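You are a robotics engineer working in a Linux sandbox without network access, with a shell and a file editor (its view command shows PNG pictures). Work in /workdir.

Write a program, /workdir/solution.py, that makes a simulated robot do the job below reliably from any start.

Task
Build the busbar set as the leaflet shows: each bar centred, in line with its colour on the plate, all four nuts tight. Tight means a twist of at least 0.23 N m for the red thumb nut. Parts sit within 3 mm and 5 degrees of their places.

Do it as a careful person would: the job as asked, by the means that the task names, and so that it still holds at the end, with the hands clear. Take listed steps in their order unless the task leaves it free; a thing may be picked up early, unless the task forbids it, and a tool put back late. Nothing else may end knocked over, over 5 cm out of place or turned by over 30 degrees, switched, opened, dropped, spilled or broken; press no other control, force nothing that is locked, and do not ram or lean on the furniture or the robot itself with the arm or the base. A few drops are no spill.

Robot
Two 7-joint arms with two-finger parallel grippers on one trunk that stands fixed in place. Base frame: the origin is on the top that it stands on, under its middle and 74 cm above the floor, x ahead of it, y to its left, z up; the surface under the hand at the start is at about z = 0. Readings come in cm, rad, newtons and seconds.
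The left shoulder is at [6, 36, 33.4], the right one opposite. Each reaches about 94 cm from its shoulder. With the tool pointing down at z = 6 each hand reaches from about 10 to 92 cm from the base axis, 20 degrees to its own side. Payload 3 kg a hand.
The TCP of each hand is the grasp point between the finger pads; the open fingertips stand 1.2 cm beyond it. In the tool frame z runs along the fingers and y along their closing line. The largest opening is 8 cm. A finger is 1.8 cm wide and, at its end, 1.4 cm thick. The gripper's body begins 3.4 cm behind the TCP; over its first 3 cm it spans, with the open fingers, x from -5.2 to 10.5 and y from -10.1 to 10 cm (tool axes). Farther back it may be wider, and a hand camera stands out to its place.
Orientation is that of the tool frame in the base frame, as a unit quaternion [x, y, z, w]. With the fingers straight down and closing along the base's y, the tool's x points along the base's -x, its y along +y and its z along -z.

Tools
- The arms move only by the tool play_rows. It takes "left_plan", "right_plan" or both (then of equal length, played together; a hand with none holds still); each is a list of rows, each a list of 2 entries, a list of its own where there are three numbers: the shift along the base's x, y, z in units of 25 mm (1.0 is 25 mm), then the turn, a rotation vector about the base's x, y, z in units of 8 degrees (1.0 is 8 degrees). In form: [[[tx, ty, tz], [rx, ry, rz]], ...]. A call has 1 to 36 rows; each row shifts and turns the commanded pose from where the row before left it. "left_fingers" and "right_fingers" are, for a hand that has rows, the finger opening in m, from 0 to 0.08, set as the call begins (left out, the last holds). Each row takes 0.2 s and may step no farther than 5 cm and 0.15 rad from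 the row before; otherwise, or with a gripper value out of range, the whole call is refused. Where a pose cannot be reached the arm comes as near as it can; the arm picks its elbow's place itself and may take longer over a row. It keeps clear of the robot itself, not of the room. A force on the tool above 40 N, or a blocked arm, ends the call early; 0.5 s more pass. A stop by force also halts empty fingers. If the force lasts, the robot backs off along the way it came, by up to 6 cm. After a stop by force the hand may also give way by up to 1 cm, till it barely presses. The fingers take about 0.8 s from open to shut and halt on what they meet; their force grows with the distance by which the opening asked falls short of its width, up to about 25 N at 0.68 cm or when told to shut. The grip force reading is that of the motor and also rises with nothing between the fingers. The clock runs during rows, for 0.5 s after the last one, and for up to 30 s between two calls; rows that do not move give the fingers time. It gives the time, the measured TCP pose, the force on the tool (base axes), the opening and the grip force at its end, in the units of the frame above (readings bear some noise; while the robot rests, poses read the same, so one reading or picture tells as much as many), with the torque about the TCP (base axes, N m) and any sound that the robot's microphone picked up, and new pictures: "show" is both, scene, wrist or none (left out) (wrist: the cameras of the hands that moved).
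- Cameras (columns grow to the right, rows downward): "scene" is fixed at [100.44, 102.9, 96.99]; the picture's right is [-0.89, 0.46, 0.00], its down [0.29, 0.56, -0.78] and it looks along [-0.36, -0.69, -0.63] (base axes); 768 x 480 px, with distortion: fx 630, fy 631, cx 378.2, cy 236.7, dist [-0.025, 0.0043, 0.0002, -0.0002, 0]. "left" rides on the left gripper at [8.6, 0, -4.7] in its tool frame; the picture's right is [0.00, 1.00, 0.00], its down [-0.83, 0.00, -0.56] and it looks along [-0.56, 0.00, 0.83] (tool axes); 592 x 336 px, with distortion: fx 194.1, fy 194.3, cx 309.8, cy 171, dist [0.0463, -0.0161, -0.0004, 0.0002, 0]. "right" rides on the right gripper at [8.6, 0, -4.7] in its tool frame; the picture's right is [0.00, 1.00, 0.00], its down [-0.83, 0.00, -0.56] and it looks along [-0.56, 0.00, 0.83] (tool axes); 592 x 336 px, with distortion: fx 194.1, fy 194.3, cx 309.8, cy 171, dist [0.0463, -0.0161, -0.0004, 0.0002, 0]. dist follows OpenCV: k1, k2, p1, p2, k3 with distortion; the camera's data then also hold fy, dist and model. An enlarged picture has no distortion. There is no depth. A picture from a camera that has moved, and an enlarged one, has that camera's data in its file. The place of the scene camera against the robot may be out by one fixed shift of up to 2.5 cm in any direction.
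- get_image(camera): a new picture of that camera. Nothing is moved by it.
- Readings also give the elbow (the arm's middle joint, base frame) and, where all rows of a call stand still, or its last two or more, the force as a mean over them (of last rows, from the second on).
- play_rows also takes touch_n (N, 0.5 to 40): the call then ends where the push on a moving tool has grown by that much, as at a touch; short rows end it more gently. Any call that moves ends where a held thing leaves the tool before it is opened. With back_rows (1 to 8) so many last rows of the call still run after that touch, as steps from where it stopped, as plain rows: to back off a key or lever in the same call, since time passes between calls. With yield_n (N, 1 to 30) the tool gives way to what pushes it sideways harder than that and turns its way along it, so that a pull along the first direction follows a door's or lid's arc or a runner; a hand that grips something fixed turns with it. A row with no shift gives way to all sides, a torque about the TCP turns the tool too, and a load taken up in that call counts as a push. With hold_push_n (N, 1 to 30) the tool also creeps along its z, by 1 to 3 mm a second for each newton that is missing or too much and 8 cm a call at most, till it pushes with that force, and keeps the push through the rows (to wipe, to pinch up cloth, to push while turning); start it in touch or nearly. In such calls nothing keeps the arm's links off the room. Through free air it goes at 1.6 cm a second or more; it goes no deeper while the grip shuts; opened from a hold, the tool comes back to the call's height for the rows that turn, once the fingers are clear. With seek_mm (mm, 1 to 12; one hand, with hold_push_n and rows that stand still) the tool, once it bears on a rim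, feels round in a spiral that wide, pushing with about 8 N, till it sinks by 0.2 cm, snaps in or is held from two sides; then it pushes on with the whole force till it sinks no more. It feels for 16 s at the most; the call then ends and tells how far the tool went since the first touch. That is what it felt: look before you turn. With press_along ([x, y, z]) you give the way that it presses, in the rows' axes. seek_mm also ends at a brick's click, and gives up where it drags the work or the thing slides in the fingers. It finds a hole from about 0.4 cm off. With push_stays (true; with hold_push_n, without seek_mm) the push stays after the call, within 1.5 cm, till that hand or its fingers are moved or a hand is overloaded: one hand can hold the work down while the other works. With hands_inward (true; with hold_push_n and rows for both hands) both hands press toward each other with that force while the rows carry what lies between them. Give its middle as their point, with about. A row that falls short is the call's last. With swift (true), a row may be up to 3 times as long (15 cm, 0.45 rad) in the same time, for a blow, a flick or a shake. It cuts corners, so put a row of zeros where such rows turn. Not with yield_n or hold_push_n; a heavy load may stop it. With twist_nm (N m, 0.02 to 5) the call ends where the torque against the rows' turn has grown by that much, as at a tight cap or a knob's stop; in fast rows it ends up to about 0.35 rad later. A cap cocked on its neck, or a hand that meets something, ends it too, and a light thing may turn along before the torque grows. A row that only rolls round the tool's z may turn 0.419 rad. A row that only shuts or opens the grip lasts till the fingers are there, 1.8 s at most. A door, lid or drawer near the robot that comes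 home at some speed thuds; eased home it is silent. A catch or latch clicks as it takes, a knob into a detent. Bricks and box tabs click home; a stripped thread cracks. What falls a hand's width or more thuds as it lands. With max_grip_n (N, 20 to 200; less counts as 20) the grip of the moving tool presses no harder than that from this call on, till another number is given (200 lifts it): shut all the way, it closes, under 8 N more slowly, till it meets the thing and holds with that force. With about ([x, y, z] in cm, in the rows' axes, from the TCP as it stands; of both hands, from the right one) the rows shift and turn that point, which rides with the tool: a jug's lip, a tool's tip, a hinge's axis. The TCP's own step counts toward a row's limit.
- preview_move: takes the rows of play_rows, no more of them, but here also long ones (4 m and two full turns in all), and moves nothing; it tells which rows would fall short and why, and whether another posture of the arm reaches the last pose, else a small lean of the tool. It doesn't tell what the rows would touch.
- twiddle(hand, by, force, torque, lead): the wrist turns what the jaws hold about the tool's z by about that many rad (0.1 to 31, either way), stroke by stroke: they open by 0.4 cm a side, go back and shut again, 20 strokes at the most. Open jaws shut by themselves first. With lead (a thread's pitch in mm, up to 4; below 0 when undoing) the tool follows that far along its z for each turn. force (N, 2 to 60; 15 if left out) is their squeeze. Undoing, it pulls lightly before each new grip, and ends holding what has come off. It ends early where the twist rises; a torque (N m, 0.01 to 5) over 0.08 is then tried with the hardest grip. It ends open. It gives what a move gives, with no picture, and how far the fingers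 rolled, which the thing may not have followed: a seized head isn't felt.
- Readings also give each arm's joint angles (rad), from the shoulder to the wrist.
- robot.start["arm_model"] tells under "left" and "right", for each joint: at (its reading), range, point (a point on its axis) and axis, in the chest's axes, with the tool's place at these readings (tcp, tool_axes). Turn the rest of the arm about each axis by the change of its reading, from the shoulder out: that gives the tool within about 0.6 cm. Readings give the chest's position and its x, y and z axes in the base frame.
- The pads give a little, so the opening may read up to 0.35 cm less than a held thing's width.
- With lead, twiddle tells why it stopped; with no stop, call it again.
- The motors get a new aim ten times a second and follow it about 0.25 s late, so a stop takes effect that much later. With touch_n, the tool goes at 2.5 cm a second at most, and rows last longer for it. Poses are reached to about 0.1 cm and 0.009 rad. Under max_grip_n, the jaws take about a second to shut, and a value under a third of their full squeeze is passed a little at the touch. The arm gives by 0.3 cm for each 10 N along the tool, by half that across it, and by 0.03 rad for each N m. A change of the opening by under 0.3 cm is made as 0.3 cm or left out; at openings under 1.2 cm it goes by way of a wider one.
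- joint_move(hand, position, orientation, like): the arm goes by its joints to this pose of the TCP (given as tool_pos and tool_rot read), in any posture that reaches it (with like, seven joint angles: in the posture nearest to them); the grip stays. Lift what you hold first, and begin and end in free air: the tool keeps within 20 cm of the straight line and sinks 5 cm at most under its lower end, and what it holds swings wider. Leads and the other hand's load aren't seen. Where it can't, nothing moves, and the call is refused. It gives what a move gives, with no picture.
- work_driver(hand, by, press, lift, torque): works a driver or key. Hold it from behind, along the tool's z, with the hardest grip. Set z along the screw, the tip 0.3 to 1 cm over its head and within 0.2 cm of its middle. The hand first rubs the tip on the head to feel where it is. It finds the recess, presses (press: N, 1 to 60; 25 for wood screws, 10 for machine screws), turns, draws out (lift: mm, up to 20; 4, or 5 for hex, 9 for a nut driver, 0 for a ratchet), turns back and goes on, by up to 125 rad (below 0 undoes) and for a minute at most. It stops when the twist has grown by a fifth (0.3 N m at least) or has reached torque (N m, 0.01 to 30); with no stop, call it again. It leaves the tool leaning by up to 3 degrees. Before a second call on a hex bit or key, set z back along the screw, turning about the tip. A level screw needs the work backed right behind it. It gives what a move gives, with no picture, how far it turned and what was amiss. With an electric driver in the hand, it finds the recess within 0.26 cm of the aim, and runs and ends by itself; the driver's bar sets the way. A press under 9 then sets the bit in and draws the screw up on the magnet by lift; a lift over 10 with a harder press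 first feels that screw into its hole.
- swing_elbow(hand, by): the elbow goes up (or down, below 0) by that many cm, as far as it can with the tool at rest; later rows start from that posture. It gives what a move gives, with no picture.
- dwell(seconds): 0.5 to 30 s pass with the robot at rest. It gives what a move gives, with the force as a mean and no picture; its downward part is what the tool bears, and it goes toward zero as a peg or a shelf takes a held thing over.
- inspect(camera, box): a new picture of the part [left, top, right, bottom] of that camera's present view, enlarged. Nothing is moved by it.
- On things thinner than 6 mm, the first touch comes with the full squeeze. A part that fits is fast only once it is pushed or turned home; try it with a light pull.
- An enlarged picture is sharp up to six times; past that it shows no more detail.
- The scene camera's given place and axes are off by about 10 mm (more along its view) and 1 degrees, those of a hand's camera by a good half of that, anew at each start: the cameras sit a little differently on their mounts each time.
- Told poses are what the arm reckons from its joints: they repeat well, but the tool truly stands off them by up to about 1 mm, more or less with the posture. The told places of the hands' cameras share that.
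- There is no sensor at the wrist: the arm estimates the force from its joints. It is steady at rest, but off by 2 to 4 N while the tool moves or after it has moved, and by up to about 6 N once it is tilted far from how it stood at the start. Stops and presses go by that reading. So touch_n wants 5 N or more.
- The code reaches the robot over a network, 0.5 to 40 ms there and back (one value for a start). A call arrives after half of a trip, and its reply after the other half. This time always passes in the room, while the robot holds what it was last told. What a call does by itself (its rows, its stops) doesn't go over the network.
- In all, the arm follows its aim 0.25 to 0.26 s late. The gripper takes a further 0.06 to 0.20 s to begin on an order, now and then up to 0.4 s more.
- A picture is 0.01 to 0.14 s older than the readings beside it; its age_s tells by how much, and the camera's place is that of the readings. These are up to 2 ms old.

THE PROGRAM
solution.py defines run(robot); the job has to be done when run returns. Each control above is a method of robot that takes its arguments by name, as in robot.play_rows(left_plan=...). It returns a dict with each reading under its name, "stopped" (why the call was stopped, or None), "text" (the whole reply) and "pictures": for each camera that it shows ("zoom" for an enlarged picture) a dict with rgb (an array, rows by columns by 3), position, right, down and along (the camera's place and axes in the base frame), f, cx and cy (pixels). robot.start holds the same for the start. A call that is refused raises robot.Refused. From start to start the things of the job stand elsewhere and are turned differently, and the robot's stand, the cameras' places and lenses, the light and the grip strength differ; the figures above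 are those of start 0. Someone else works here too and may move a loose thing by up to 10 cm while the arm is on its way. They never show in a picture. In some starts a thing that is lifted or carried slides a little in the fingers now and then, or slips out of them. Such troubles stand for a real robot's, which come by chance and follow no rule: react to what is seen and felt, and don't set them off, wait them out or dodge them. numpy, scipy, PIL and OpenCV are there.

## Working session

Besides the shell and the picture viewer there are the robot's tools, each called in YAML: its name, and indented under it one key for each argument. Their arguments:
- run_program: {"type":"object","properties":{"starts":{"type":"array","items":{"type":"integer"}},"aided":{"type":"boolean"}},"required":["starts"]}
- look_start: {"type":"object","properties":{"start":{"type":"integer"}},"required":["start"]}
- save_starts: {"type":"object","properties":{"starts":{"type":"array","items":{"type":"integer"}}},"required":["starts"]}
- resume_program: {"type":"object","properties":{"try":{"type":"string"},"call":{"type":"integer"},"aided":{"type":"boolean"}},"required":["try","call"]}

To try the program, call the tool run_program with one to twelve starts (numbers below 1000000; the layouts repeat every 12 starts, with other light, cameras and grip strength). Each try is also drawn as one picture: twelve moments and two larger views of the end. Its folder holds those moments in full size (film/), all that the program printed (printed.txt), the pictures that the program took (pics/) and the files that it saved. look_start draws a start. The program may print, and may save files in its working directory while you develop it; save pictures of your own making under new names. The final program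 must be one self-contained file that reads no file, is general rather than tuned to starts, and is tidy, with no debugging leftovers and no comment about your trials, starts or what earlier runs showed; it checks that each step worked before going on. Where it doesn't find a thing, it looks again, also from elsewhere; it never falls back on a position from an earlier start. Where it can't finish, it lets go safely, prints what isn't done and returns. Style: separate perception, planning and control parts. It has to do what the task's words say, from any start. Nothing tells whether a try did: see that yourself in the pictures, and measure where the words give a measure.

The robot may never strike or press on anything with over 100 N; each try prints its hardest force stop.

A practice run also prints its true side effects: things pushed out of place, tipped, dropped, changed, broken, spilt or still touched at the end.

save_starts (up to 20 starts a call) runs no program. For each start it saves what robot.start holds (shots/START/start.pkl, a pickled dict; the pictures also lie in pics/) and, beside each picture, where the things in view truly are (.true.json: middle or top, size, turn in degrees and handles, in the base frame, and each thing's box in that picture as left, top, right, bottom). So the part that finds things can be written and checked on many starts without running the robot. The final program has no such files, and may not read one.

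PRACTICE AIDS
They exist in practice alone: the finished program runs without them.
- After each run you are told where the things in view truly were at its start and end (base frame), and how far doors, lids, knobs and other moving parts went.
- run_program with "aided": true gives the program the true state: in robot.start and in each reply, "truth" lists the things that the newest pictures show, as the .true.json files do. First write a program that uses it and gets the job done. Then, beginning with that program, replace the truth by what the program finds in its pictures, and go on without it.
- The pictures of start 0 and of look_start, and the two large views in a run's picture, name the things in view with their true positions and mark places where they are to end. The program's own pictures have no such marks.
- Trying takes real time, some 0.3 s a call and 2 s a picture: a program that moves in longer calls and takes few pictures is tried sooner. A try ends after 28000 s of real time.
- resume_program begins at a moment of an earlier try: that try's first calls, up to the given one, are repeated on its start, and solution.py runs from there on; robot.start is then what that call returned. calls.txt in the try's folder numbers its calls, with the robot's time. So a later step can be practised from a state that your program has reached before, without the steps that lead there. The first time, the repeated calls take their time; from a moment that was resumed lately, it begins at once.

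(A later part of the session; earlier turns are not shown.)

```bash
cd /workdir && ls && cat build.py && cat src/a_geometry.py
```

```text
build.py
devlib.py
exp.py
geo.py
mont.py
pics
runs
shots
showlog.py
solution.py
src
start0
tmp
import sys,os
parts=[f for f in ['a_geometry','b_perception','c_control','d_planning','e_job'] if os.path.exists(f'src/{f}.py')]
s=''.join(open(f'src/{f}.py').read() for f in parts)
if len(sys.argv)>1:
    s+=open('src/z_debug.py').read()
    for f in sys.argv[2:]: s+='\n'+open(f).read()
open('solution.py','w').write(s.rstrip('\n')+'\n'); compile(s,'solution.py','exec'); print(len(s.split('\n')),'lines')
"""Builds the busbar set of the leaflet on its jig.

Parts of this file: geometry (poses and part models), perception (edge models fitted to the hand
cameras' pictures), control (arm moves), planning (seats and grasps) and the job itself.
Lengths are in cm and angles in degrees, but for twists (6-vectors), whose turn is in rad.
"""
import itertools
from collections import namedtuple

import cv2
import numpy as np
from scipy.optimize import least_squares
from scipy.spatial.transform import Rotation

# ======================================================================================
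# Geometry
# ======================================================================================

X, Y, Z = np.eye(3)


def pose(xyz=(0, 0, 0), yaw=0.0, pitch=0.0, roll=0.0):
    """A 4 x 4 pose."""
    return frame(xyz, Rotation.from_euler("ZYX", [yaw, pitch, roll], degrees=True).as_matrix())


def frame(xyz, axes):
    result = np.eye(4)
    result[:3, :3], result[:3, 3] = axes, xyz
    return result


def inverse(p):
    return frame(-p[:3, :3].T @ p[:3, 3], p[:3, :3].T)


def twist(v):
    return frame(v[:3], Rotation.from_rotvec(v[3:]).as_matrix())


def untwist(p):
    return np.r_[p[:3, 3], Rotation.from_matrix(p[:3, :3]).as_rotvec()]


def spread(xyz, degrees):
    """Six uncertainties or ranges, as a twist."""
    return np.r_[xyz, np.radians(degrees)].astype(float)


def carry(p, points):
    return np.asarray(points, float) @ p[:3, :3].T + p[:3, 3]


def raised(p, dz):
    return pose((0, 0, dz)) @ p


def gap(a, b):
    """Distance and angle between two poses."""
    d = untwist(inverse(a) @ b)
    return np.linalg.norm(d[:3]), np.degrees(np.linalg.norm(d[3:]))


def heading(p):
    return np.degrees(np.arctan2(p[1, 0], p[0, 0]))


def wrap(angle, period=360.0):
    return (angle + period / 2) % period - period / 2


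def unit(v):
    return v / np.maximum(np.linalg.norm(v, axis=-1, keepdims=True), 1e-9)


Box = namedtuple("Box", "pose half")


def box_between(low, high):
    low, high = np.minimum(low, high), np.maximum(low, high)
    return Box(pose((low + high) / 2), (high - low) / 2)


def placed_boxes(boxes, p, margin=0.0):
    return [Box(p @ b.pose, b.half + margin) for b in boxes]


def hidden(points, eye, boxes):
    """Which points have one of the boxes between them and the eye."""
    result = np.zeros(len(points), bool)
    for box in boxes:
        into = inverse(box.pose)
        start = carry(into, points)
        ray = carry(into, eye) - start
        ray[np.abs(ray) < 1e-9] = 1e-9
        a, b = (-box.half - start) / ray, (box.half - start) / ray
        enter, leave = np.minimum(a, b).max(1), np.maximum(a, b).min(1)
        result |= (enter < leave) & (leave > 0) & (enter < 1)
    return result


def separation(a, b):
    """How far apart two boxes are at least; below zero they overlap."""
    axes_a, axes_b = a.pose[:3, :3].T, b.pose[:3, :3].T
    crossed = np.cross(axes_a[:, None], axes_b[None]).reshape(-1, 3)
    axes = np.vstack([axes_a, axes_b, unit(crossed[np.linalg.norm(crossed, axis=1) > 0.05])])
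    apart = np.abs(axes @ (a.pose[:3, 3] - b.pose[:3, 3]))
    return (apart - np.abs(axes @ axes_a.T) @ a.half - np.abs(axes @ axes_b.T) @ b.half).max()


def clearance(boxes, obstacles):
    near = [(a, b) for a in boxes for b in obstacles
            if np.linalg.norm(a.pose[:3, 3] - b.pose[:3, 3])
            < np.linalg.norm(a.half) + np.linalg.norm(b.half) + 3]
    return min([separation(a, b) for a, b in near] + [3.0])


class Shape:
    """A part as the camera sees it: points along its edges, its solid boxes and its coloured ones.

    The frame has its origin in the middle of the underside, x along the length and z up.
    """

    def __init__(self, name, size):
        self.name, self.size = name, np.array(size, float)
        self.edges = np.zeros((0, 13))      # point, direction, two face normals, weight
        self.posts, self.solids, self.paint = [], [], []

    def line(self, a, b, face, other_face=None, weight=1.0, spacing=0.4):
        a, b = np.array(a, float), np.array(b, float)
        count = max(3, round(np.linalg.norm(b - a) / spacing))
        along = (np.arange(count)[:, None] + 0.75) / (count + 0.5)
        rest = np.r_[unit(b - a), unit(face), unit(face if other_face is None else other_face), weight]
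        self.edges = np.vstack([self.edges, np.c_[a + along * (b - a), np.tile(rest, (count, 1))]])

    def ring(self, centre, radius, normal=Z, weight=1.0, count=16):
        first = np.cross(normal, X) if abs(normal[0]) < 0.5 else np.cross(normal, Y)
        angle = np.arange(count)[:, None] * 2 * np.pi / count
        out = np.cos(angle) * first + np.sin(angle) * np.cross(normal, first)
        rest = np.tile(np.r_[normal, normal, weight], (count, 1))
        self.edges = np.vstack([self.edges, np.c_[centre + radius * out, np.cross(normal, out), rest]])

    def rectangle(self, centre, half_x, half_y, weight=1.0, spacing=0.4):
        """The outline of a flat mark that faces up."""
        for side in (-1, 1):
            self.line(centre + side * half_y * Y - half_x * X, centre + side * half_y * Y + half_x * X,
                      Z, None, weight, spacing)
            self.line(centre + side * half_x * X - half_y * Y, centre + side * half_x * X + half_y * Y,
                      Z, None, weight, spacing)

    def block(self, low, high, weights=(1, 1, 1), spacing=0.4):
        """A solid box with its twelve edges; the weights are for the edges along x, y and z."""
        box = box_between(np.array(low, float), np.array(high, float))
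        self.solids.append(box)
        for axis, weight in enumerate(weights):
            along, first, second = np.roll(np.eye(3), -axis, axis=0)
            for a, b in itertools.product((-first, first), (-second, second)) if weight else ():
                middle = box.pose[:3, 3] + (a + b) * box.half
                self.line(middle - along * box.half, middle + along * box.half, a, b, weight, spacing)
        return box

    def colour(self, name, low, high):
        self.paint.append((name, box_between(np.array(low, float), np.array(high, float))))

    def outline(self, eye):
        """Points, directions and weights of the edges that an eye (in this frame) can see."""
        sight = unit(eye - self.edges[:, :3])
        facing = np.maximum((sight * self.edges[:, 6:9]).sum(1), (sight * self.edges[:, 9:12]).sum(1))
        rows = [self.edges[facing > 0.12][:, [0, 1, 2, 3, 4, 5, 12]]]
        for x, y, radius, low, high in self.posts:
            to_eye = eye[:2] - (x, y)
            distance = np.linalg.norm(to_eye)
            if distance < 1.5 * radius:
                continue
            heights = np.linspace(low, high, max(3, round((high - low) / 0.35)))
            for side in (-1, 1):
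                angle = np.arctan2(to_eye[1], to_eye[0]) + side * np.arccos(radius / distance)
                foot = (x + radius * np.cos(angle), y + radius * np.sin(angle), 0)
                rows.append(np.c_[foot + heights[:, None] * Z, np.tile([0, 0, 1, 1], (len(heights), 1))])
        rows = np.vstack(rows)
        rows = rows[~hidden(rows[:, :3], eye, placed_boxes(self.solids, np.eye(4), -0.04))]
        return rows[:, :3], rows[:, 3:6], rows[:, 6]

    def swatches(self, eye):
        """Colour names and points on the coloured faces that an eye (in this frame) can see."""
        names, points = [], []
        for name, box in self.paint:
            centre = box.pose[:3, 3]
            for axis in range(3):
                face = centre + np.eye(3)[axis] * box.half * np.sign(eye[axis] - centre[axis])
                if box.half[axis - 1] * box.half[axis - 2] == 0 or \
                        unit(eye - face)[axis] * np.sign(eye[axis] - centre[axis]) < 0.3:
                    continue
                counts = np.where(np.arange(3) == axis, 1, np.clip(np.round(box.half * 1.6), 1, 12))
                steps = [(np.arange(n) + 0.5) / n * 2 - 1 for n in counts]
                grid = face + np.array(list(itertools.product(*steps))) * box.half
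                points.append(grid)
                names += [name] * len(grid)
        return np.array(names), np.vstack(points) if points else np.zeros((0, 3))


# The set's measures. Heights on the jig count from the top of its plate.
PLATE_HEIGHT = 1.3
PITCH = 3.4
LANES = (np.arange(4) - 1.5) * PITCH
STUD_X, STUD_Y, STUD_TOP = 7.5, 8.5, 6.65
STUDS = [(a * STUD_X, b * STUD_Y) for b in (-1, 1) for a in (-1, 1)]
PATCH_Y = -14.0
BAR_COLOURS = ("red", "yellow", "blue", "black")
BAR_SEAT, BARRIER_SEAT, CLAMP_SEAT, SHROUD_SEAT, NUT_SEAT = 1.8, 0.5, 3.0, 5.0, 5.4
RACK_SEAT = 0.8


def jig_shape():
    jig = Shape("jig", (22.6, 33.0, 0))
    jig.rectangle(np.zeros(3), 9.6, 14.9, spacing=0.7)
    jig.rectangle(-0.7 * Z, 11.3, 16.5, weight=0.3, spacing=1.4)
    jig.solids.append(box_between(np.array([-9.6, -14.9, -1.3]), np.array([9.6, 14.9, 0])))
    for x in LANES:
        for y, half_x, half_y in ((PATCH_Y, 1.2, 0.9), (13.95, 0.8, 0.95)):
            jig.rectangle(np.array([x, y, 0]), half_x, half_y)
            jig.colour("mark", (x - half_x, y - half_y, 0), (x + half_x, y + half_y, 0))
    for y in (-5, 5):
        jig.block((-4.5, y - 0.6, 0), (4.5, y + 0.6, 1.4), (0.6, 0.6, 0), spacing=0.6)
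        jig.colour("black", (-4.5, y - 0.6, 1.4), (4.5, y + 0.6, 1.4))
    for x, y in STUDS:
        jig.posts += [(x, y, 0.385, 0.4, 5.0), (x, y, 0.396, 5.4, 6.4)]
        jig.ring(np.array([x, y, STUD_TOP]), 0.3, weight=0.5, count=10)
        jig.solids.append(box_between(np.array([x - 0.3, y - 0.3, 0]), np.array([x + 0.3, y + 0.3, STUD_TOP])))
    return jig


def beam_shape(name, height, colour, slots_up):
    """A support or a clamp: a beam with a hole at each end and four slots across it."""
    beam = Shape(name, (17.6, 2.8, height))
    beam.block((-8.8, -1.4, 0), (8.8, 1.4, height), (1, 2, 1))
    beam.colour(colour, (-8.8, -1.4, 0), (8.8, 1.4, height))
    up, mouth = (Z, height) if slots_up else (-Z, 0.0)
    for side in (-1, 1):
        beam.ring(np.array([side * STUD_X, 0, height]), 0.455, weight=2)
        beam.ring(np.array([side * STUD_X, 0, 0]), 0.455, -Z, weight=2)
        for x in LANES:
            lip = np.array([x + side * 0.29, 0, mouth]) - 0.1 * up
            beam.line(lip - 1.4 * Y, lip + 1.4 * Y, up - side * X, -side * X, weight=0.5)
            for wall in (-1, 1):
                lip = np.array([x + side * 0.29, wall * 1.4, mouth])
                beam.line(lip - 0.1 * up, lip - 0.8 * up, wall * Y, weight=0.5)
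    return beam


def bar_shape(colour):
    bar = Shape(colour + " bar", (26.0, 0.5, 2.0))
    bar.block((-13, -0.255, 0), (13, 0.255, 2.0), (1, 2, 1))
    bar.colour(colour, (-6.75, -0.255, 0), (6.75, 0.255, 2.0))
    for x, side in itertools.product((-6.75, 6.75), (-1, 1)):
        bar.line((x, -0.2, 1 + side), (x, 0.2, 1 + side), side * Z, weight=5)
        bar.line((x, side * 0.255, 0), (x, side * 0.255, 2), side * Y, weight=2)
    return bar


def barrier_shape():
    barrier = Shape("barrier", (13.2, 0.3, 4.5))
    barrier.block((-6.6, -0.155, 0), (6.6, 0.155, 4.5), (1, 3, 1), spacing=0.3)
    barrier.colour("green", (-6.6, -0.155, 0), (6.6, 0.155, 4.5))
    return barrier


def shroud_shape():
    shroud = Shape("shroud", (20.4, 17.6, 2.4))
    shroud.rectangle(0.38 * Z, 10.2, 8.8, weight=0.2, spacing=1.0)
    shroud.solids.append(box_between(np.array([-3, -0.8, 0.4]), np.array([3, 0.8, 2.2])))
    shroud.colour("yellow", (-2.8, -0.6, 2.4), (2.8, 0.6, 2.4))
    for side in (-1, 1):
        shroud.rectangle(np.array([0, side * 7.2, 0.43]), 4.5, 1.0)
        shroud.colour("yellow", (-4.5, side * 6.2, 0.43), (4.5, side * 8.2, 0.43))
        shroud.line((-2.7, side * 0.8, 2.2), (2.7, side * 0.8, 2.2), Z + side * Y, weight=0.7)
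        shroud.line((side * 3, -0.6, 2.2), (side * 3, 0.6, 2.2), Z + side * X, weight=0.7)
        for end in (-1, 1):
            shroud.ring(np.array([end * STUD_Y, side * STUD_X, 0.38]), 0.5, weight=0.2, count=12)
    return shroud


def nut_shape():
    nut = Shape("nut", (2.9, 2.9, 1.6))
    for face, normal in ((1.6, Z), (0.0, -Z)):
        nut.ring(face * Z + 0.04 * normal, 0.43, normal, count=24)
        nut.ring(face * Z + 0.04 * normal, 0.56, normal, count=24)
        nut.ring(face * Z, 1.4, normal, weight=0.4, count=36)
    nut.solids.append(box_between(np.array([-1.0, -1.0, 0]), np.array([1.0, 1.0, 1.6])))
    for x, y in (X[:2], Y[:2]):
        nut.colour("red", (0.65 * x - 0.6 * y, 0.65 * y - 0.6 * x, 1.6), (1.3 * x + 0.6 * y, 1.3 * y + 0.6 * x, 1.6))
        nut.colour("red", (-0.65 * x - 0.6 * y, -0.65 * y - 0.6 * x, 1.6), (0.6 * y - 1.3 * x, 0.6 * x - 1.3 * y, 1.6))
    return nut


JIG = jig_shape()
SUPPORT = beam_shape("support", 2.6, "red", True)
CLAMP = beam_shape("clamp", 2.0, "grey", False)
BARS = {colour: bar_shape(colour) for colour in BAR_COLOURS}
BARRIER, SHROUD, NUT = barrier_shape(), shroud_shape(), nut_shape()


def finger_boxes(opening):
    """The two fingers in the tool's frame: the tip of each, and its thicker root."""
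    inner = opening / 2
    return [box_between(np.array([-half_x, side * (inner + near), top]), np.array([half_x, side * (inner + far), end]))
            for side in (-1, 1)
            for half_x, near, far, top, end in ((0.95, 0.0, 1.45, -0.7, 1.2), (1.1, 0.3, 2.7, -5.0, -0.7))]
```

```bash
cd /workdir && cat src/b_perception.py
```

```text
# ======================================================================================
# Perception
# ======================================================================================

# What a fit gave: the pose, the share of the visible edges that the picture bears out, the share of
# the coloured faces that have their colour, how much of the part was in view, and the pose's error.
Fit = namedtuple("Fit", "pose quality colour seen error")

DIRECTIONS = 8
ON_SURFACE = spread((3, 3, 0.1), (0.3, 0.3, 20))


def ramp(value, zero, one):
    return np.clip((value - zero) / (one - zero), 0, 1)


class View:
    """A picture without distortion, with the place of its camera."""

    def __init__(self, picture, mount, balance, blockers=()):
        axes = np.array([picture[k] for k in ("right", "down", "along")], float).T
        self.told = frame(picture["position"], Rotation.from_matrix(axes).as_matrix())
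        self.camera = self.told @ mount
        self.focal, self.centre = picture["f"], np.array([picture["cx"], picture["cy"]])
        self.image = cv2.GaussianBlur((picture["rgb"] * balance).astype(np.float32), (0, 0), 0.8)
        self.size = np.array(self.image.shape[1::-1])
        self.blockers = list(blockers)
        self.slopes = [cv2.Sobel(self.image, cv2.CV_32F, *d, scale=0.125) for d in ((1, 0), (0, 1))]
        self.noise = max(0.7, float(np.percentile(np.linalg.norm(self.slopes[0][::2, ::2], axis=2), 40)))
        self.cache = {}

    @property
    def eye(self):
        return self.camera[:3, 3]

    def project(self, points):
        """Pixels and depths of points of the base frame."""
        local = carry(inverse(self.camera), points)
        depth = np.maximum(local[..., 2], 1e-3)
        return self.centre + self.focal * local[..., :2] / depth[..., None], depth

    def contains(self, pixels, border=3):
        return ((pixels > border) & (pixels < self.size - 1 - border)).all(-1)

    def sample(self, pixels, image=None):
        pixels = pixels.astype(np.float32)
        return cv2.remap(self.image if image is None else image, pixels[..., 0], pixels[..., 1],
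                         cv2.INTER_LINEAR)

    def colour_map(self, name):
        """For each pixel, from 0 to 1, how well it has the named colour."""
        if "hsv" not in self.cache:
            self.cache["hsv"] = cv2.split(cv2.cvtColor(self.image / 255, cv2.COLOR_RGB2HSV))
        hue, saturation, value = self.cache["hsv"]

        def tint(middle, width, least):
            return ramp(np.abs(wrap(hue - middle)), 1.6 * width, width) * ramp(saturation, 0.6 * least, least) \
                * ramp(value, 0.08, 0.16)

        makers = {
            "red": lambda: tint(3, 13, 0.35),
            "yellow": lambda: tint(52, 11, 0.55),
            "green": lambda: tint(100, 27, 0.22),
            "blue": lambda: tint(222, 25, 0.42),
            "black": lambda: ramp(value / np.percentile(value, 65), 0.55, 0.4) * ramp(saturation, 0.55, 0.35),
            "grey": lambda: np.maximum(ramp(saturation, 0.16, 0.08), tint(225, 45, 0.01) * ramp(saturation, 0.4, 0.3))
            * ramp(value, 0.12, 0.2),
            "mark": lambda: np.max([self.colour_map(c) for c in BAR_COLOURS], axis=0),
        }
        if name not in self.cache:
            self.cache[name] = makers[name]().astype(np.float32)
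        return self.cache[name]

    def edge_maps(self, radius):
        """For each direction of an edge's normal, from 0 to 1, how clear an edge lies within the radius."""
        if radius not in self.cache:
            if radius:
                kernel = np.ones((2 * radius + 1,) * 2, np.uint8)
                maps = [cv2.blur(cv2.dilate(m, kernel), kernel.shape) for m in self.edge_maps(0)]
            else:
                angles = np.arange(DIRECTIONS) * np.pi / DIRECTIONS
                across = [np.linalg.norm(float(np.cos(a)) * self.slopes[0] + float(np.sin(a)) * self.slopes[1], axis=2)
                          for a in angles]
                clear = [np.maximum(across[k] - across[k - DIRECTIONS // 2] - self.noise, 0)
                         for k in range(DIRECTIONS)]
                maps = [c / (c + 5 * self.noise) for c in clear]
            self.cache[radius] = np.array(maps, np.float32)
        return self.cache[radius]

    def edges_of(self, shape, p, blockers):
        """The shape's visible edge points (in its own frame), their normals in the picture, their
        weights, and the share of its outline that they make up."""
        points, directions, weights = shape.outline(carry(inverse(p), self.eye))
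        world = carry(p, points)
        pixels, depth = self.project(world)
        along = self.project(carry(p, points + 0.01 * directions))[0] - pixels
        keep = self.contains(pixels) & (depth > 1) & ~hidden(world, self.eye, self.blockers + list(blockers))
        keep &= np.linalg.norm(along, axis=1) > 0.15 * 0.01 * self.focal / depth
        normals = unit(along[keep])[:, ::-1] * (-1, 1)
        return points[keep], normals, weights[keep], weights[keep].sum() / max(weights.sum(), 1e-9)

    def swatches_of(self, shape, p, blockers):
        names, points = shape.swatches(carry(inverse(p), self.eye))
        world = carry(p, points)
        keep = self.contains(self.project(world)[0]) & ~hidden(world, self.eye, self.blockers + list(blockers))
        return names[keep], points[keep]

    def colour_share(self, names, world):
        pixels = np.round(self.project(world)[0]).astype(int).clip(0, self.size - 1)
        return float(np.mean([self.colour_map(n)[v, u] for n, (u, v) in zip(names, pixels)] or [0]))

    def nearest_edges(self, pixels, normals, reach):
        """How far along each normal the picture's edge lies, and whether there is one within reach."""
        steps = np.arange(-int(2 * reach.max()) - 3, int(2 * reach.max()) + 4) / 2
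        line = pixels[:, None] + steps[None, :, None] * normals[:, None]
        sideways = 1.3 * normals[:, None, ::-1] * (-1, 1)
        profile = sum(self.sample(line + k * sideways) for k in (-1, 0, 1)) / 3
        slope = np.linalg.norm(profile[:, 2:] - profile[:, :-2], axis=2)
        before, here, after = slope[:, :-2], slope[:, 1:-1], slope[:, 2:]
        offset = steps[2:-2] + 0.25 * (before - after) / np.minimum(before - 2 * here + after, -1e-6)
        peak = (here > before) & (here >= after) & (here > 1.8 * self.noise) & (np.abs(offset) <= reach[:, None])
        merit = np.where(peak, here / (1 + (1.5 * offset / reach[:, None]) ** 2), 0)
        rows, best = np.arange(len(pixels)), merit.argmax(1)
        return np.where(merit[rows, best] > 0, offset[rows, best], 0), merit[rows, best] > 0


def search(view, shape, p, span, step, blockers=(), about=(0, 0, 0)):
    """The pose on a grid round p (span and step: twists about a point of the part) that fits best."""
    points, normals, weights, _ = view.edges_of(shape, p, blockers)
    if len(points) < 12:
        return p
    thin = slice(None, None, len(points) // 260 + 1)
    points, normals, weights = points[thin], normals[thin], weights[thin]
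    names, spots = (part[::2] for part in view.swatches_of(shape, p, blockers))
    colours = sorted(set(names))
    layer = np.r_[np.round(np.arctan2(normals[:, 1], normals[:, 0]) / np.pi * DIRECTIONS) % DIRECTIONS,
                  [DIRECTIONS + colours.index(n) for n in names]].astype(int)
    weights = np.r_[weights / weights.sum(), np.full(len(spots), 0.3 / max(len(spots), 1))]
    points = np.vstack([points, spots]) - about
    pivot = p @ pose(about)
    depth = np.median(view.project(carry(pivot, points))[1])
    moving = span > 0
    for _ in range(2):
        ranges = [np.arange(-round(s / d), round(s / d) + 1) * d if s else [0.0] for s, d in zip(span, step)]
        grid = np.array(list(itertools.product(*ranges)))
        moved = points @ Rotation.from_rotvec(grid[:, 3:]).as_matrix().transpose(0, 2, 1) + grid[:, None, :3]
        pixels = np.round(view.project(carry(pivot, moved))[0]).clip(-1, view.size).astype(int)
        radius = int(np.clip(round(0.45 * step[:3][moving[:3]].max() * view.focal / depth), 0, 6))
        maps = np.concatenate([view.edge_maps(radius)] + [view.colour_map(c)[None] for c in colours])
        inside = pixels.clip(0, view.size - 1)
        values = np.where((inside == pixels).all(-1), maps[layer, inside[..., 1], inside[..., 0]], 0.2)
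        pivot = pivot @ twist(grid[(values @ weights).argmax()])
        span, step = np.where(moving, step, 0), step / 3
    return pivot @ inverse(pose(about))


def refine(views, shape, p, doubt, blockers=(), prior=None, reaches=(3.5, 2.5, 2.0, 2.0)):
    """Fits the shape's edges to those of the pictures. doubt: how far it may be from the prior pose."""
    prior = p if prior is None else prior
    for reach in reaches:
        found, seen = [], []
        for view in views:
            points, normals, weights, share = view.edges_of(shape, p, blockers)
            if len(points) < 8:
                continue
            pixels, depth = view.project(carry(p, points))
            grain = np.hypot(1, 0.02 * view.focal / depth)
            offset, hit = view.nearest_edges(pixels, normals, reach * grain)
            found.append((view, points, normals, weights, pixels + offset[:, None] * normals, hit, grain))
            seen.append(share)
        if not found:
            return Fit(p, 0.0, 0.0, 0.0, doubt)
        for _ in range(3):
            information = np.diag(doubt ** -2.0)
            pull = -untwist(inverse(prior) @ p) / doubt ** 2
            agreed = total = 0.0
            for view, points, normals, weights, targets, hit, grain in found:
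                pixels, depth = view.project(carry(p, points))
                miss = ((pixels - targets) * normals).sum(1) / grain
                slope = np.c_[view.focal * normals, -((pixels - view.centre) * normals).sum(1)]
                slope = slope / (depth * grain)[:, None] @ view.camera[:3, :3].T @ p[:3, :3]
                jacobian = np.c_[slope, np.cross(points, slope)]
                trust = hit * weights / (1 + (miss / (0.25 * reach)) ** 2)
                information += jacobian.T @ (trust[:, None] * jacobian)
                pull -= jacobian.T @ (trust * miss)
                agreed += weights @ (hit & (np.abs(miss) < 0.9))
                total += weights.sum()
            p = p @ twist(np.linalg.solve(information, pull))
    names, spots = views[0].swatches_of(shape, p, blockers)
    return Fit(p, agreed / total, views[0].colour_share(names, carry(p, spots)), max(seen),
               np.sqrt(np.diag(np.linalg.inv(information))))


def coloured_places(view, shape, rest, middle, radius, count):
    """Poses, best first, at which the colours of a shape that lies like `rest` show from above."""
    boxes = [(name, rest @ box.pose, np.abs(rest[:3, :3]) @ box.half) for name, box in shape.paint]
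    height = np.median([p[2, 3] + half[2] for _, p, half in boxes])
    extent = max(np.linalg.norm(np.abs(p[:2, 3]) + half[:2]) for _, p, half in boxes) + 1.5
    cell = 0.4 if shape is JIG else 0.25
    half_kernel, half_map = round(extent / cell), round((radius + extent) / cell)
    cells = np.stack(np.meshgrid(*[np.arange(-half_map, half_map + 1) * cell] * 2), -1)
    pixels = view.project(np.dstack([cells + middle[:2], np.full(cells.shape[:2], height)]))[0]
    maps = {name: view.sample(pixels.clip(-9, 2000), view.colour_map(name)) for name, _, _ in boxes}
    crop = slice(half_map - half_kernel, half_map + half_kernel + 1)
    best, best_yaw = np.zeros(cells.shape[:2], np.float32), np.zeros(cells.shape[:2])
    for yaw in np.arange(0, 180, 5.0) if shape is not NUT else (0.0,):
        local = cells[crop, crop] @ pose(yaw=yaw)[:2, :2]
        score = 0
        for name, image in maps.items():
            outside = np.min([(np.abs(local - p[:2, 3]) - half[:2]).max(-1) for n, p, half in boxes if n == name], 0)
            inner, band = ramp(outside, cell, -cell / 2), (outside > 0.4) & (outside < 1.4)
            kernel = inner / inner.sum() - 0.6 * band / band.sum()
            score = score + cv2.filter2D(image, -1, kernel.astype(np.float32), borderType=cv2.BORDER_CONSTANT)
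        score = score / len(maps)
        best_yaw[score > best] = yaw
        best = np.maximum(best, score)
    best[np.linalg.norm(cells, axis=-1) > radius] = 0
    places = []
    while len(places) < count and best.max() > 0.15:
        at = np.unravel_index(best.argmax(), best.shape)
        places.append(pose(np.r_[cells[at] + middle[:2], 0], best_yaw[at]) @ rest)
        local = np.abs((cells - cells[at]) @ pose(yaw=best_yaw[at])[:2, :2])
        best[(local[..., 0] < max(2.2, 0.5 * extent)) & (local[..., 1] < 2.2)] = 0
    return places


def level_twist(p, shift, turn):
    """A range or doubt for a part that lies flat, whichever of its axes is up: a shift in the plane
    and a turn about the vertical."""
    up = np.round(np.abs(p[2, :3]))
    return spread(shift * (1 - up), turn * up)


def fit_lying(view, shape, p, span, blockers=()):
    """Fits a part that lies on a level surface within `span` cm of the pose p."""
    turn = 0 if shape is NUT and abs(p[2, 2]) > 0.5 else min(6.0, 4 * span)
    p = search(view, shape, p, level_twist(p, span, turn), spread([span / 8] * 3, [max(turn, 1) / 3] * 3), blockers)
    return refine([view], shape, p, spread([0.1] * 3, [0.3] * 3) + level_twist(p, 3, 3 * turn), blockers)


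def merit(fit):
    return fit.quality * min(1.0, fit.colour / 0.7) * min(1.0, fit.seen / 0.6)


def locate(view, shape, rest, middle, radius, blockers=(), count=6):
    """Fits, best first, of the parts of this shape that lie like `rest` within the radius."""
    fits = [fit_lying(view, shape, p, 1.0 if shape is NUT else 2.4, blockers)
            for p in coloured_places(view, shape, rest, np.asarray(middle, float), radius, count)]
    return distinct(shape, fits)


def distinct(shape, fits):
    """The fits, best first, without those that overlap a better one."""
    kept = []
    for fit in sorted(fits, key=merit, reverse=True):
        body = body_box(shape, fit.pose, 0.6 if shape.size[1] < 1 else -0.3)
        if all(separation(body, body_box(shape, other.pose)) > 0 for other in kept):
            kept.append(fit)
    return kept


def body_box(shape, p, margin=0.0):
    return Box(p @ pose(shape.size[2] / 2 * Z), shape.size / 2 + margin)


def find_jig(view, middle):
    """The jig in a picture of a camera that is not yet calibrated; its plain patches are towards -y."""
    doubt = spread((2, 2, 1), (2, 2, 10))
    fits = []
    for p in coloured_places(view, JIG, pose(PLATE_HEIGHT * Z), np.asarray(middle, float), 25, 3):
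        p = search(view, JIG, p, spread((2, 2, 0.9), (0, 0, 4)), spread((0.4, 0.4, 0.45), (1, 1, 2)))
        fits += [refine([view], JIG, p @ pose(yaw=yaw), doubt, reaches=(5, 4, 3, 2, 2)) for yaw in (0, 180)]
    return max(fits, key=merit, default=None)


def plate_balance(view, jig):
    """Gains for the three channels that make the jig's plate grey."""
    spots = [(x, y, 0) for x in np.linspace(-8, 8, 9) for y in (-11.5, -2.5, 0, 2.5, 11.5)]
    pixels = view.project(carry(jig, spots))[0]
    colours = view.sample(pixels[view.contains(pixels)][None])[0]
    colours = colours[np.argsort(colours.sum(1))[:max(5, len(colours) * 2 // 3)]]
    return 1 / np.median(colours / colours.mean(1, keepdims=True), axis=0)


def lane_colours(view, jig):
    """The colours of the plate's patches, lane by lane."""
    offsets = np.array([(x, y, 0) for x in (-0.6, 0, 0.6) for y in (-0.4, 0, 0.4)])
    share = {(colour, x): view.colour_share([colour] * len(offsets), carry(jig, offsets + (x, PATCH_Y, 0)))
             for colour in BAR_COLOURS for x in LANES}
    return max(itertools.permutations(BAR_COLOURS), key=lambda order: sum(share[k] for k in zip(order, LANES)))


def solve_mount(sightings, jig):
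    """The camera's true place against its told one, and the jig's pose.

    sightings: pairs of the camera's told pose and the jig's pose in the camera's frame.
    """
    def unpack(x):
        return twist(x[:6]), pose((x[6], x[7], PLATE_HEIGHT), x[8], x[9], x[10])

    def misses(x):
        mount, where = unpack(x)
        each = [untwist(inverse(where) @ told @ mount @ seen) / spread([0.03] * 3, [0.1] * 3)
                for told, seen in sightings]
        return np.concatenate(each + [x[:6] / spread([0.6] * 3, [1.0] * 3), x[9:] / 0.1])

    solved = least_squares(misses, np.r_[np.zeros(6), jig[:2, 3], heading(jig), 0, 0], loss="soft_l1")
    return (*unpack(solved.x), float(np.sqrt(np.mean(solved.fun ** 2))))
```

```bash
cd /workdir && cat src/c_control.py src/z_debug.py exp.py
```

```text
# ======================================================================================
# Control
# ======================================================================================

FLIP = pose(pitch=180)              # turns an upright frame into the tool's, and back
TRANSIT = 15.0                      # a carried part clears the studs with the tool at this height
SHOULDER_X, SHOULDER_Y = 6.0, 36.0
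STILL = [[0, 0, 0], [0, 0, 0]]


def downward(xyz, yaw, tilt=0.0):
    """A tool pose with the fingers down; a tilt turns its camera towards the vertical."""
    return pose(xyz, yaw) @ FLIP @ pose(pitch=tilt)


class Arm:
    """One arm with its gripper and its camera."""

    def __init__(self, robot, side):
        self.robot, self.side = robot, side
        self.sign = 1 if side == "left" else -1
        self.mount, self.balance = np.eye(4), np.ones(3)
        self.camera_places = []
        lens = robot.start["pictures"][side]
        self.lens = lens["f"], np.array([lens["cx"], lens["cy"]]), lens.get("dist", (0, 0))
        self.picture_size = np.array(lens["rgb"].shape[1::-1])
        self.take(robot.start)

    def take(self, reply):
        """Takes over the readings of a reply; true if the call ran to its end."""
        self.reply = reply
        self.pose = frame(reply[self.side + "_tool_pos"],
                          Rotation.from_quat(reply[self.side + "_tool_rot"]).as_matrix())
        self.opening = reply[self.side + "_grip_width"]
        self.force = np.array(reply[self.side + "_wrist_force"])
        self.pictured = False
        return not reply["stopped"]

    def winding(self, p):
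        """How far a tool pose turns the last joint from the middle of its range."""
        azimuth = np.degrees(np.arctan2(p[1, 3] - self.sign * SHOULDER_Y, p[0, 3] - SHOULDER_X))
        return wrap(heading(p @ FLIP) - azimuth + self.sign * 45), azimuth

    def rows_through(self, targets, step, turn_step=8.0):
        """Rows that lead through the poses, turning the way round that the wrist allows."""
        path = [self.pose]
        for target in targets:
            start = path[-1]
            spin = sum(self.winding(target)) - sum(self.winding(start))
            lean = Rotation.from_matrix((pose(yaw=-spin) @ target)[:3, :3] @ start[:3, :3].T).as_rotvec()
            shift = target[:3, 3] - start[:3, 3]
            count = int(np.ceil(max(np.linalg.norm(shift) / step,
                                    np.hypot(spin, np.degrees(np.linalg.norm(lean))) / turn_step, 1e-6)))
            shares = np.r_[np.arange(0.5, count), count] / count if step > 1 and count > 1 \
                else np.arange(1, count + 1) / count
            path += [frame(start[:3, 3] + t * shift, pose(yaw=spin * t)[:3, :3]
                           @ Rotation.from_rotvec(lean * t).as_matrix() @ start[:3, :3]) for t in shares]
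        # The robot rounds each row, so every row makes up for what those before it left out.
        rows, place, axes = [], self.pose[:3, 3], self.pose[:3, :3]
        for p in path[1:]:
            shift = np.round(p[:3, 3] - place, 2)
            turn = np.round(Rotation.from_matrix(p[:3, :3] @ axes.T).as_rotvec(), 3)
            place, axes = place + shift, Rotation.from_rotvec(turn).as_matrix() @ axes
            rows.append([(shift / 2.5).tolist(), (np.degrees(turn) / 8).tolist()])
        return rows

    def play(self, rows, opening=None, **options):
        if opening is not None:
            options[self.side + "_fingers"] = float(np.clip(opening, 0, 8)) / 100
        for first in range(0, len(rows), 36):
            if not self.take(self.robot.play_rows(**{self.side + "_plan": rows[first:first + 36]}, **options)):
                return False
        return True

    def move(self, *targets, step=4.0, opening=None):
        """Goes through the poses and comes to rest; true if nothing stopped it."""
        return self.play(self.rows_through(targets, step) + [STILL], opening)

    def feel(self, target, force=8.0, step=0.5):
        """Goes slowly to the pose; false if it touched something on the way."""
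        return self.play(self.rows_through([target], step) + [STILL], touch_n=force)

    def rise(self, height, step=2.0):
        return height <= 0 or self.move(raised(self.pose, height), step=step)

    def travel(self, target, opening=None):
        """Goes to the pose by way of the transit height."""
        way = [raised(p, TRANSIT - p[2, 3]) for p in (self.pose, target) if p[2, 3] < TRANSIT - 0.5]
        return self.move(*way, target, opening=opening)

    def set_fingers(self, opening):
        return self.play([STILL], opening)

    def fingers(self, margin=0.1):
        return placed_boxes(finger_boxes(self.opening), self.pose, margin)

    def box_around(self, points):
        """The part of the camera's picture that shows these points."""
        focal, centre, dist = self.lens
        local = carry(inverse(self.pose @ self.camera_place() @ self.mount), points)
        flat = (local[:, :2] / np.maximum(local[:, 2:], 0.5)).clip(-1.7, 1.7)
        square = (flat ** 2).sum(1, keepdims=True).clip(0, 3)
        pixels = centre + focal * flat * (1 + dist[0] * square + dist[1] * square ** 2)
        half = np.clip(np.ptp(pixels, axis=0) / 2 + 8, self.picture_size / 10, self.picture_size / 2)
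        middle = np.clip((pixels.min(0) + pixels.max(0)) / 2, half, self.picture_size - half)
        return np.r_[middle - half, middle + half]

    def camera_place(self):
        first = self.camera_places[0]
        return first @ twist(np.mean([untwist(inverse(first) @ p) for p in self.camera_places], axis=0))

    def look(self, points=None):
        """A new picture, enlarged to the points if any are given. The camera's told place is finer
        than the tool's reading, so it also sharpens the tool's pose."""
        box = np.r_[0, 0, self.picture_size] if points is None else self.box_around(points)
        picture = self.robot.inspect(camera=self.side, box=[int(v) for v in box])["pictures"]["zoom"]
        view = View(picture, self.mount, self.balance)
        if not self.pictured:
            self.camera_places.append(inverse(self.pose) @ view.told)
        self.pose, self.pictured = view.told @ inverse(self.camera_place()), True
        view.blockers = self.fingers()
        return view


# ---------------- debug layer (never in the final program) ----------------
import pickle as _pk, re as _re, sys as _sys, time as _time
np.set_printoptions(precision=2, suppress=True, linewidth=200)
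_VIEWS = []
_OV = []
def _p(p): return f"({p[0,3]:.2f},{p[1,3]:.2f},{p[2,3]:.2f}|" + ",".join(f"{a:.2f}" for a in Rotation.from_matrix(p[:3,:3]).as_euler('ZYX',degrees=True)) + ")"
def _f(f): return f"{_p(f.pose)} q{f.quality:.2f} c{f.colour:.2f} s{f.seen:.2f} e{f.error[:3]}"
_oi = View.__init__
def _vi(self, picture, mount, balance, blockers=()):
    _oi(self, picture, mount, balance, blockers); self.n = len(_VIEWS)
    d = {k: v for k, v in picture.items() if k != 'rgb'}
    d.update(jpg=cv2.imencode('.png', picture['rgb'])[1], mount=mount.copy(), balance=np.array(balance), fits=[])
    _VIEWS.append(d)
View.__init__ = _vi
_ol = Arm.look
def _look(self, points=None):
    v = _ol(self, points); _VIEWS[-1].update(hand=self.side, tool=self.pose.copy(), opening=self.opening, time=self.reply['time'])
    print(f"    view {v.n} {self.side} f{v.focal:.0f} noise {v.noise:.1f}"); return v
Arm.look = _look
_orf = refine
def refine(views, shape, p, doubt, blockers=(), *a, **k):
    f = _orf(views, shape, p, doubt, blockers, *a, **k)
    for v in views: _VIEWS[v.n]['fits'].append(dict(shape=shape.name, start=p, pose=f.pose, q=f.quality, c=f.colour, s=f.seen, e=f.error, blockers=[tuple(b) for b in blockers]))
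    return f
_ot = Arm.take
_CALLS = [0]
def _take(self, reply):
    ok = _ot(self, reply)
    extra = [l for l in reply['text'].split('\n') if not l.startswith(('left_', 'right_', 'left joints', 'right joints', 'time', 'chest', 'stopped in'))]
    st = _re.sub(r'\(\w+ hand\)|; the commanded pose.*', '', reply['stopped'] or '').replace('the force on the tool changed by as much as was asked', 'TOUCH')
    print(f"    t{reply['time']:.1f} {self.side[0]} {_p(self.pose @ FLIP)} w{self.opening:.2f} F{self.force} {st} {extra or ''}")
    return ok
Arm.take = _take
def _save(): _pk.dump(_VIEWS, open('views.pkl', 'wb'))
if 'run' in globals():
    _orun = run
    def run(robot):
        try: _orun(robot)
        finally: _save()
def run(robot):
    L,Rt=Arm(robot,'left'),Arm(robot,'right')
    L.move(downward((45,48,30),-45))
    Rt.move(downward((50,-4,26),0,20))
    v=Rt.look(); f=find_jig(v,(44,0)); print('JIG',_f(f)); jig=pose(np.r_[f.pose[:2,3],1.3],heading(f.pose))
    for arm in (Rt,L):
        S=[]
        for (u,vv,z),yaw in [((0,-8*arm.sign,17),0),((0,8*arm.sign,17),0),((0,2*arm.sign,17),-90*arm.sign),((0,0,17),-165*arm.sign)]:
            arm.move(jig@downward((u,vv,z),yaw)); v=arm.look()
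            p=search(v,JIG,jig,spread((1.6,1.6,1.2),(0,0,2)),spread((.4,.4,.4),(1,1,1)))
            f=refine([v],JIG,p,spread((2,2,1),(2,2,10)),reaches=(5,4,3,2,2)); print('CAL',_f(f))
            S.append((v.told,inverse(v.camera)@f.pose))
            if len(S)==1: bal=plate_balance(v,f.pose); print(lane_colours(v,f.pose),bal)
        arm.balance=bal
        arm.mount,j,res=solve_mount(S,jig); print('MOUNT',untwist(arm.mount)*[1,1,1,57,57,57],_p(j),res)
        arm.move(jig@downward((0,0,22),-165*arm.sign,-15)); arm.look()
        for xy,yaw in ([((60,-14),0),((48,-42),0)] if arm is Rt else [((60,10),0),((46,28),0)]):
            arm.move(downward((*xy,21),yaw,22)); v=arm.look()
            for s,z in ([(SUPPORT,0),(NUT,0)] if xy[0]==60 else [(BARS[c],.8) for c in BAR_COLOURS]+[(BARRIER,.8)] if arm is Rt else [(CLAMP,0),(SHROUD,0)]):
                for f in locate(v,s,pose(z*Z),(xy[0]-2,xy[1]),30,count=8):
                    if merit(f)>.35: print('FOUND',s.name,_f(f),round(merit(f),2))
        if arm is Rt: arm.move(downward((45,-48,30),45))
    _save()
```

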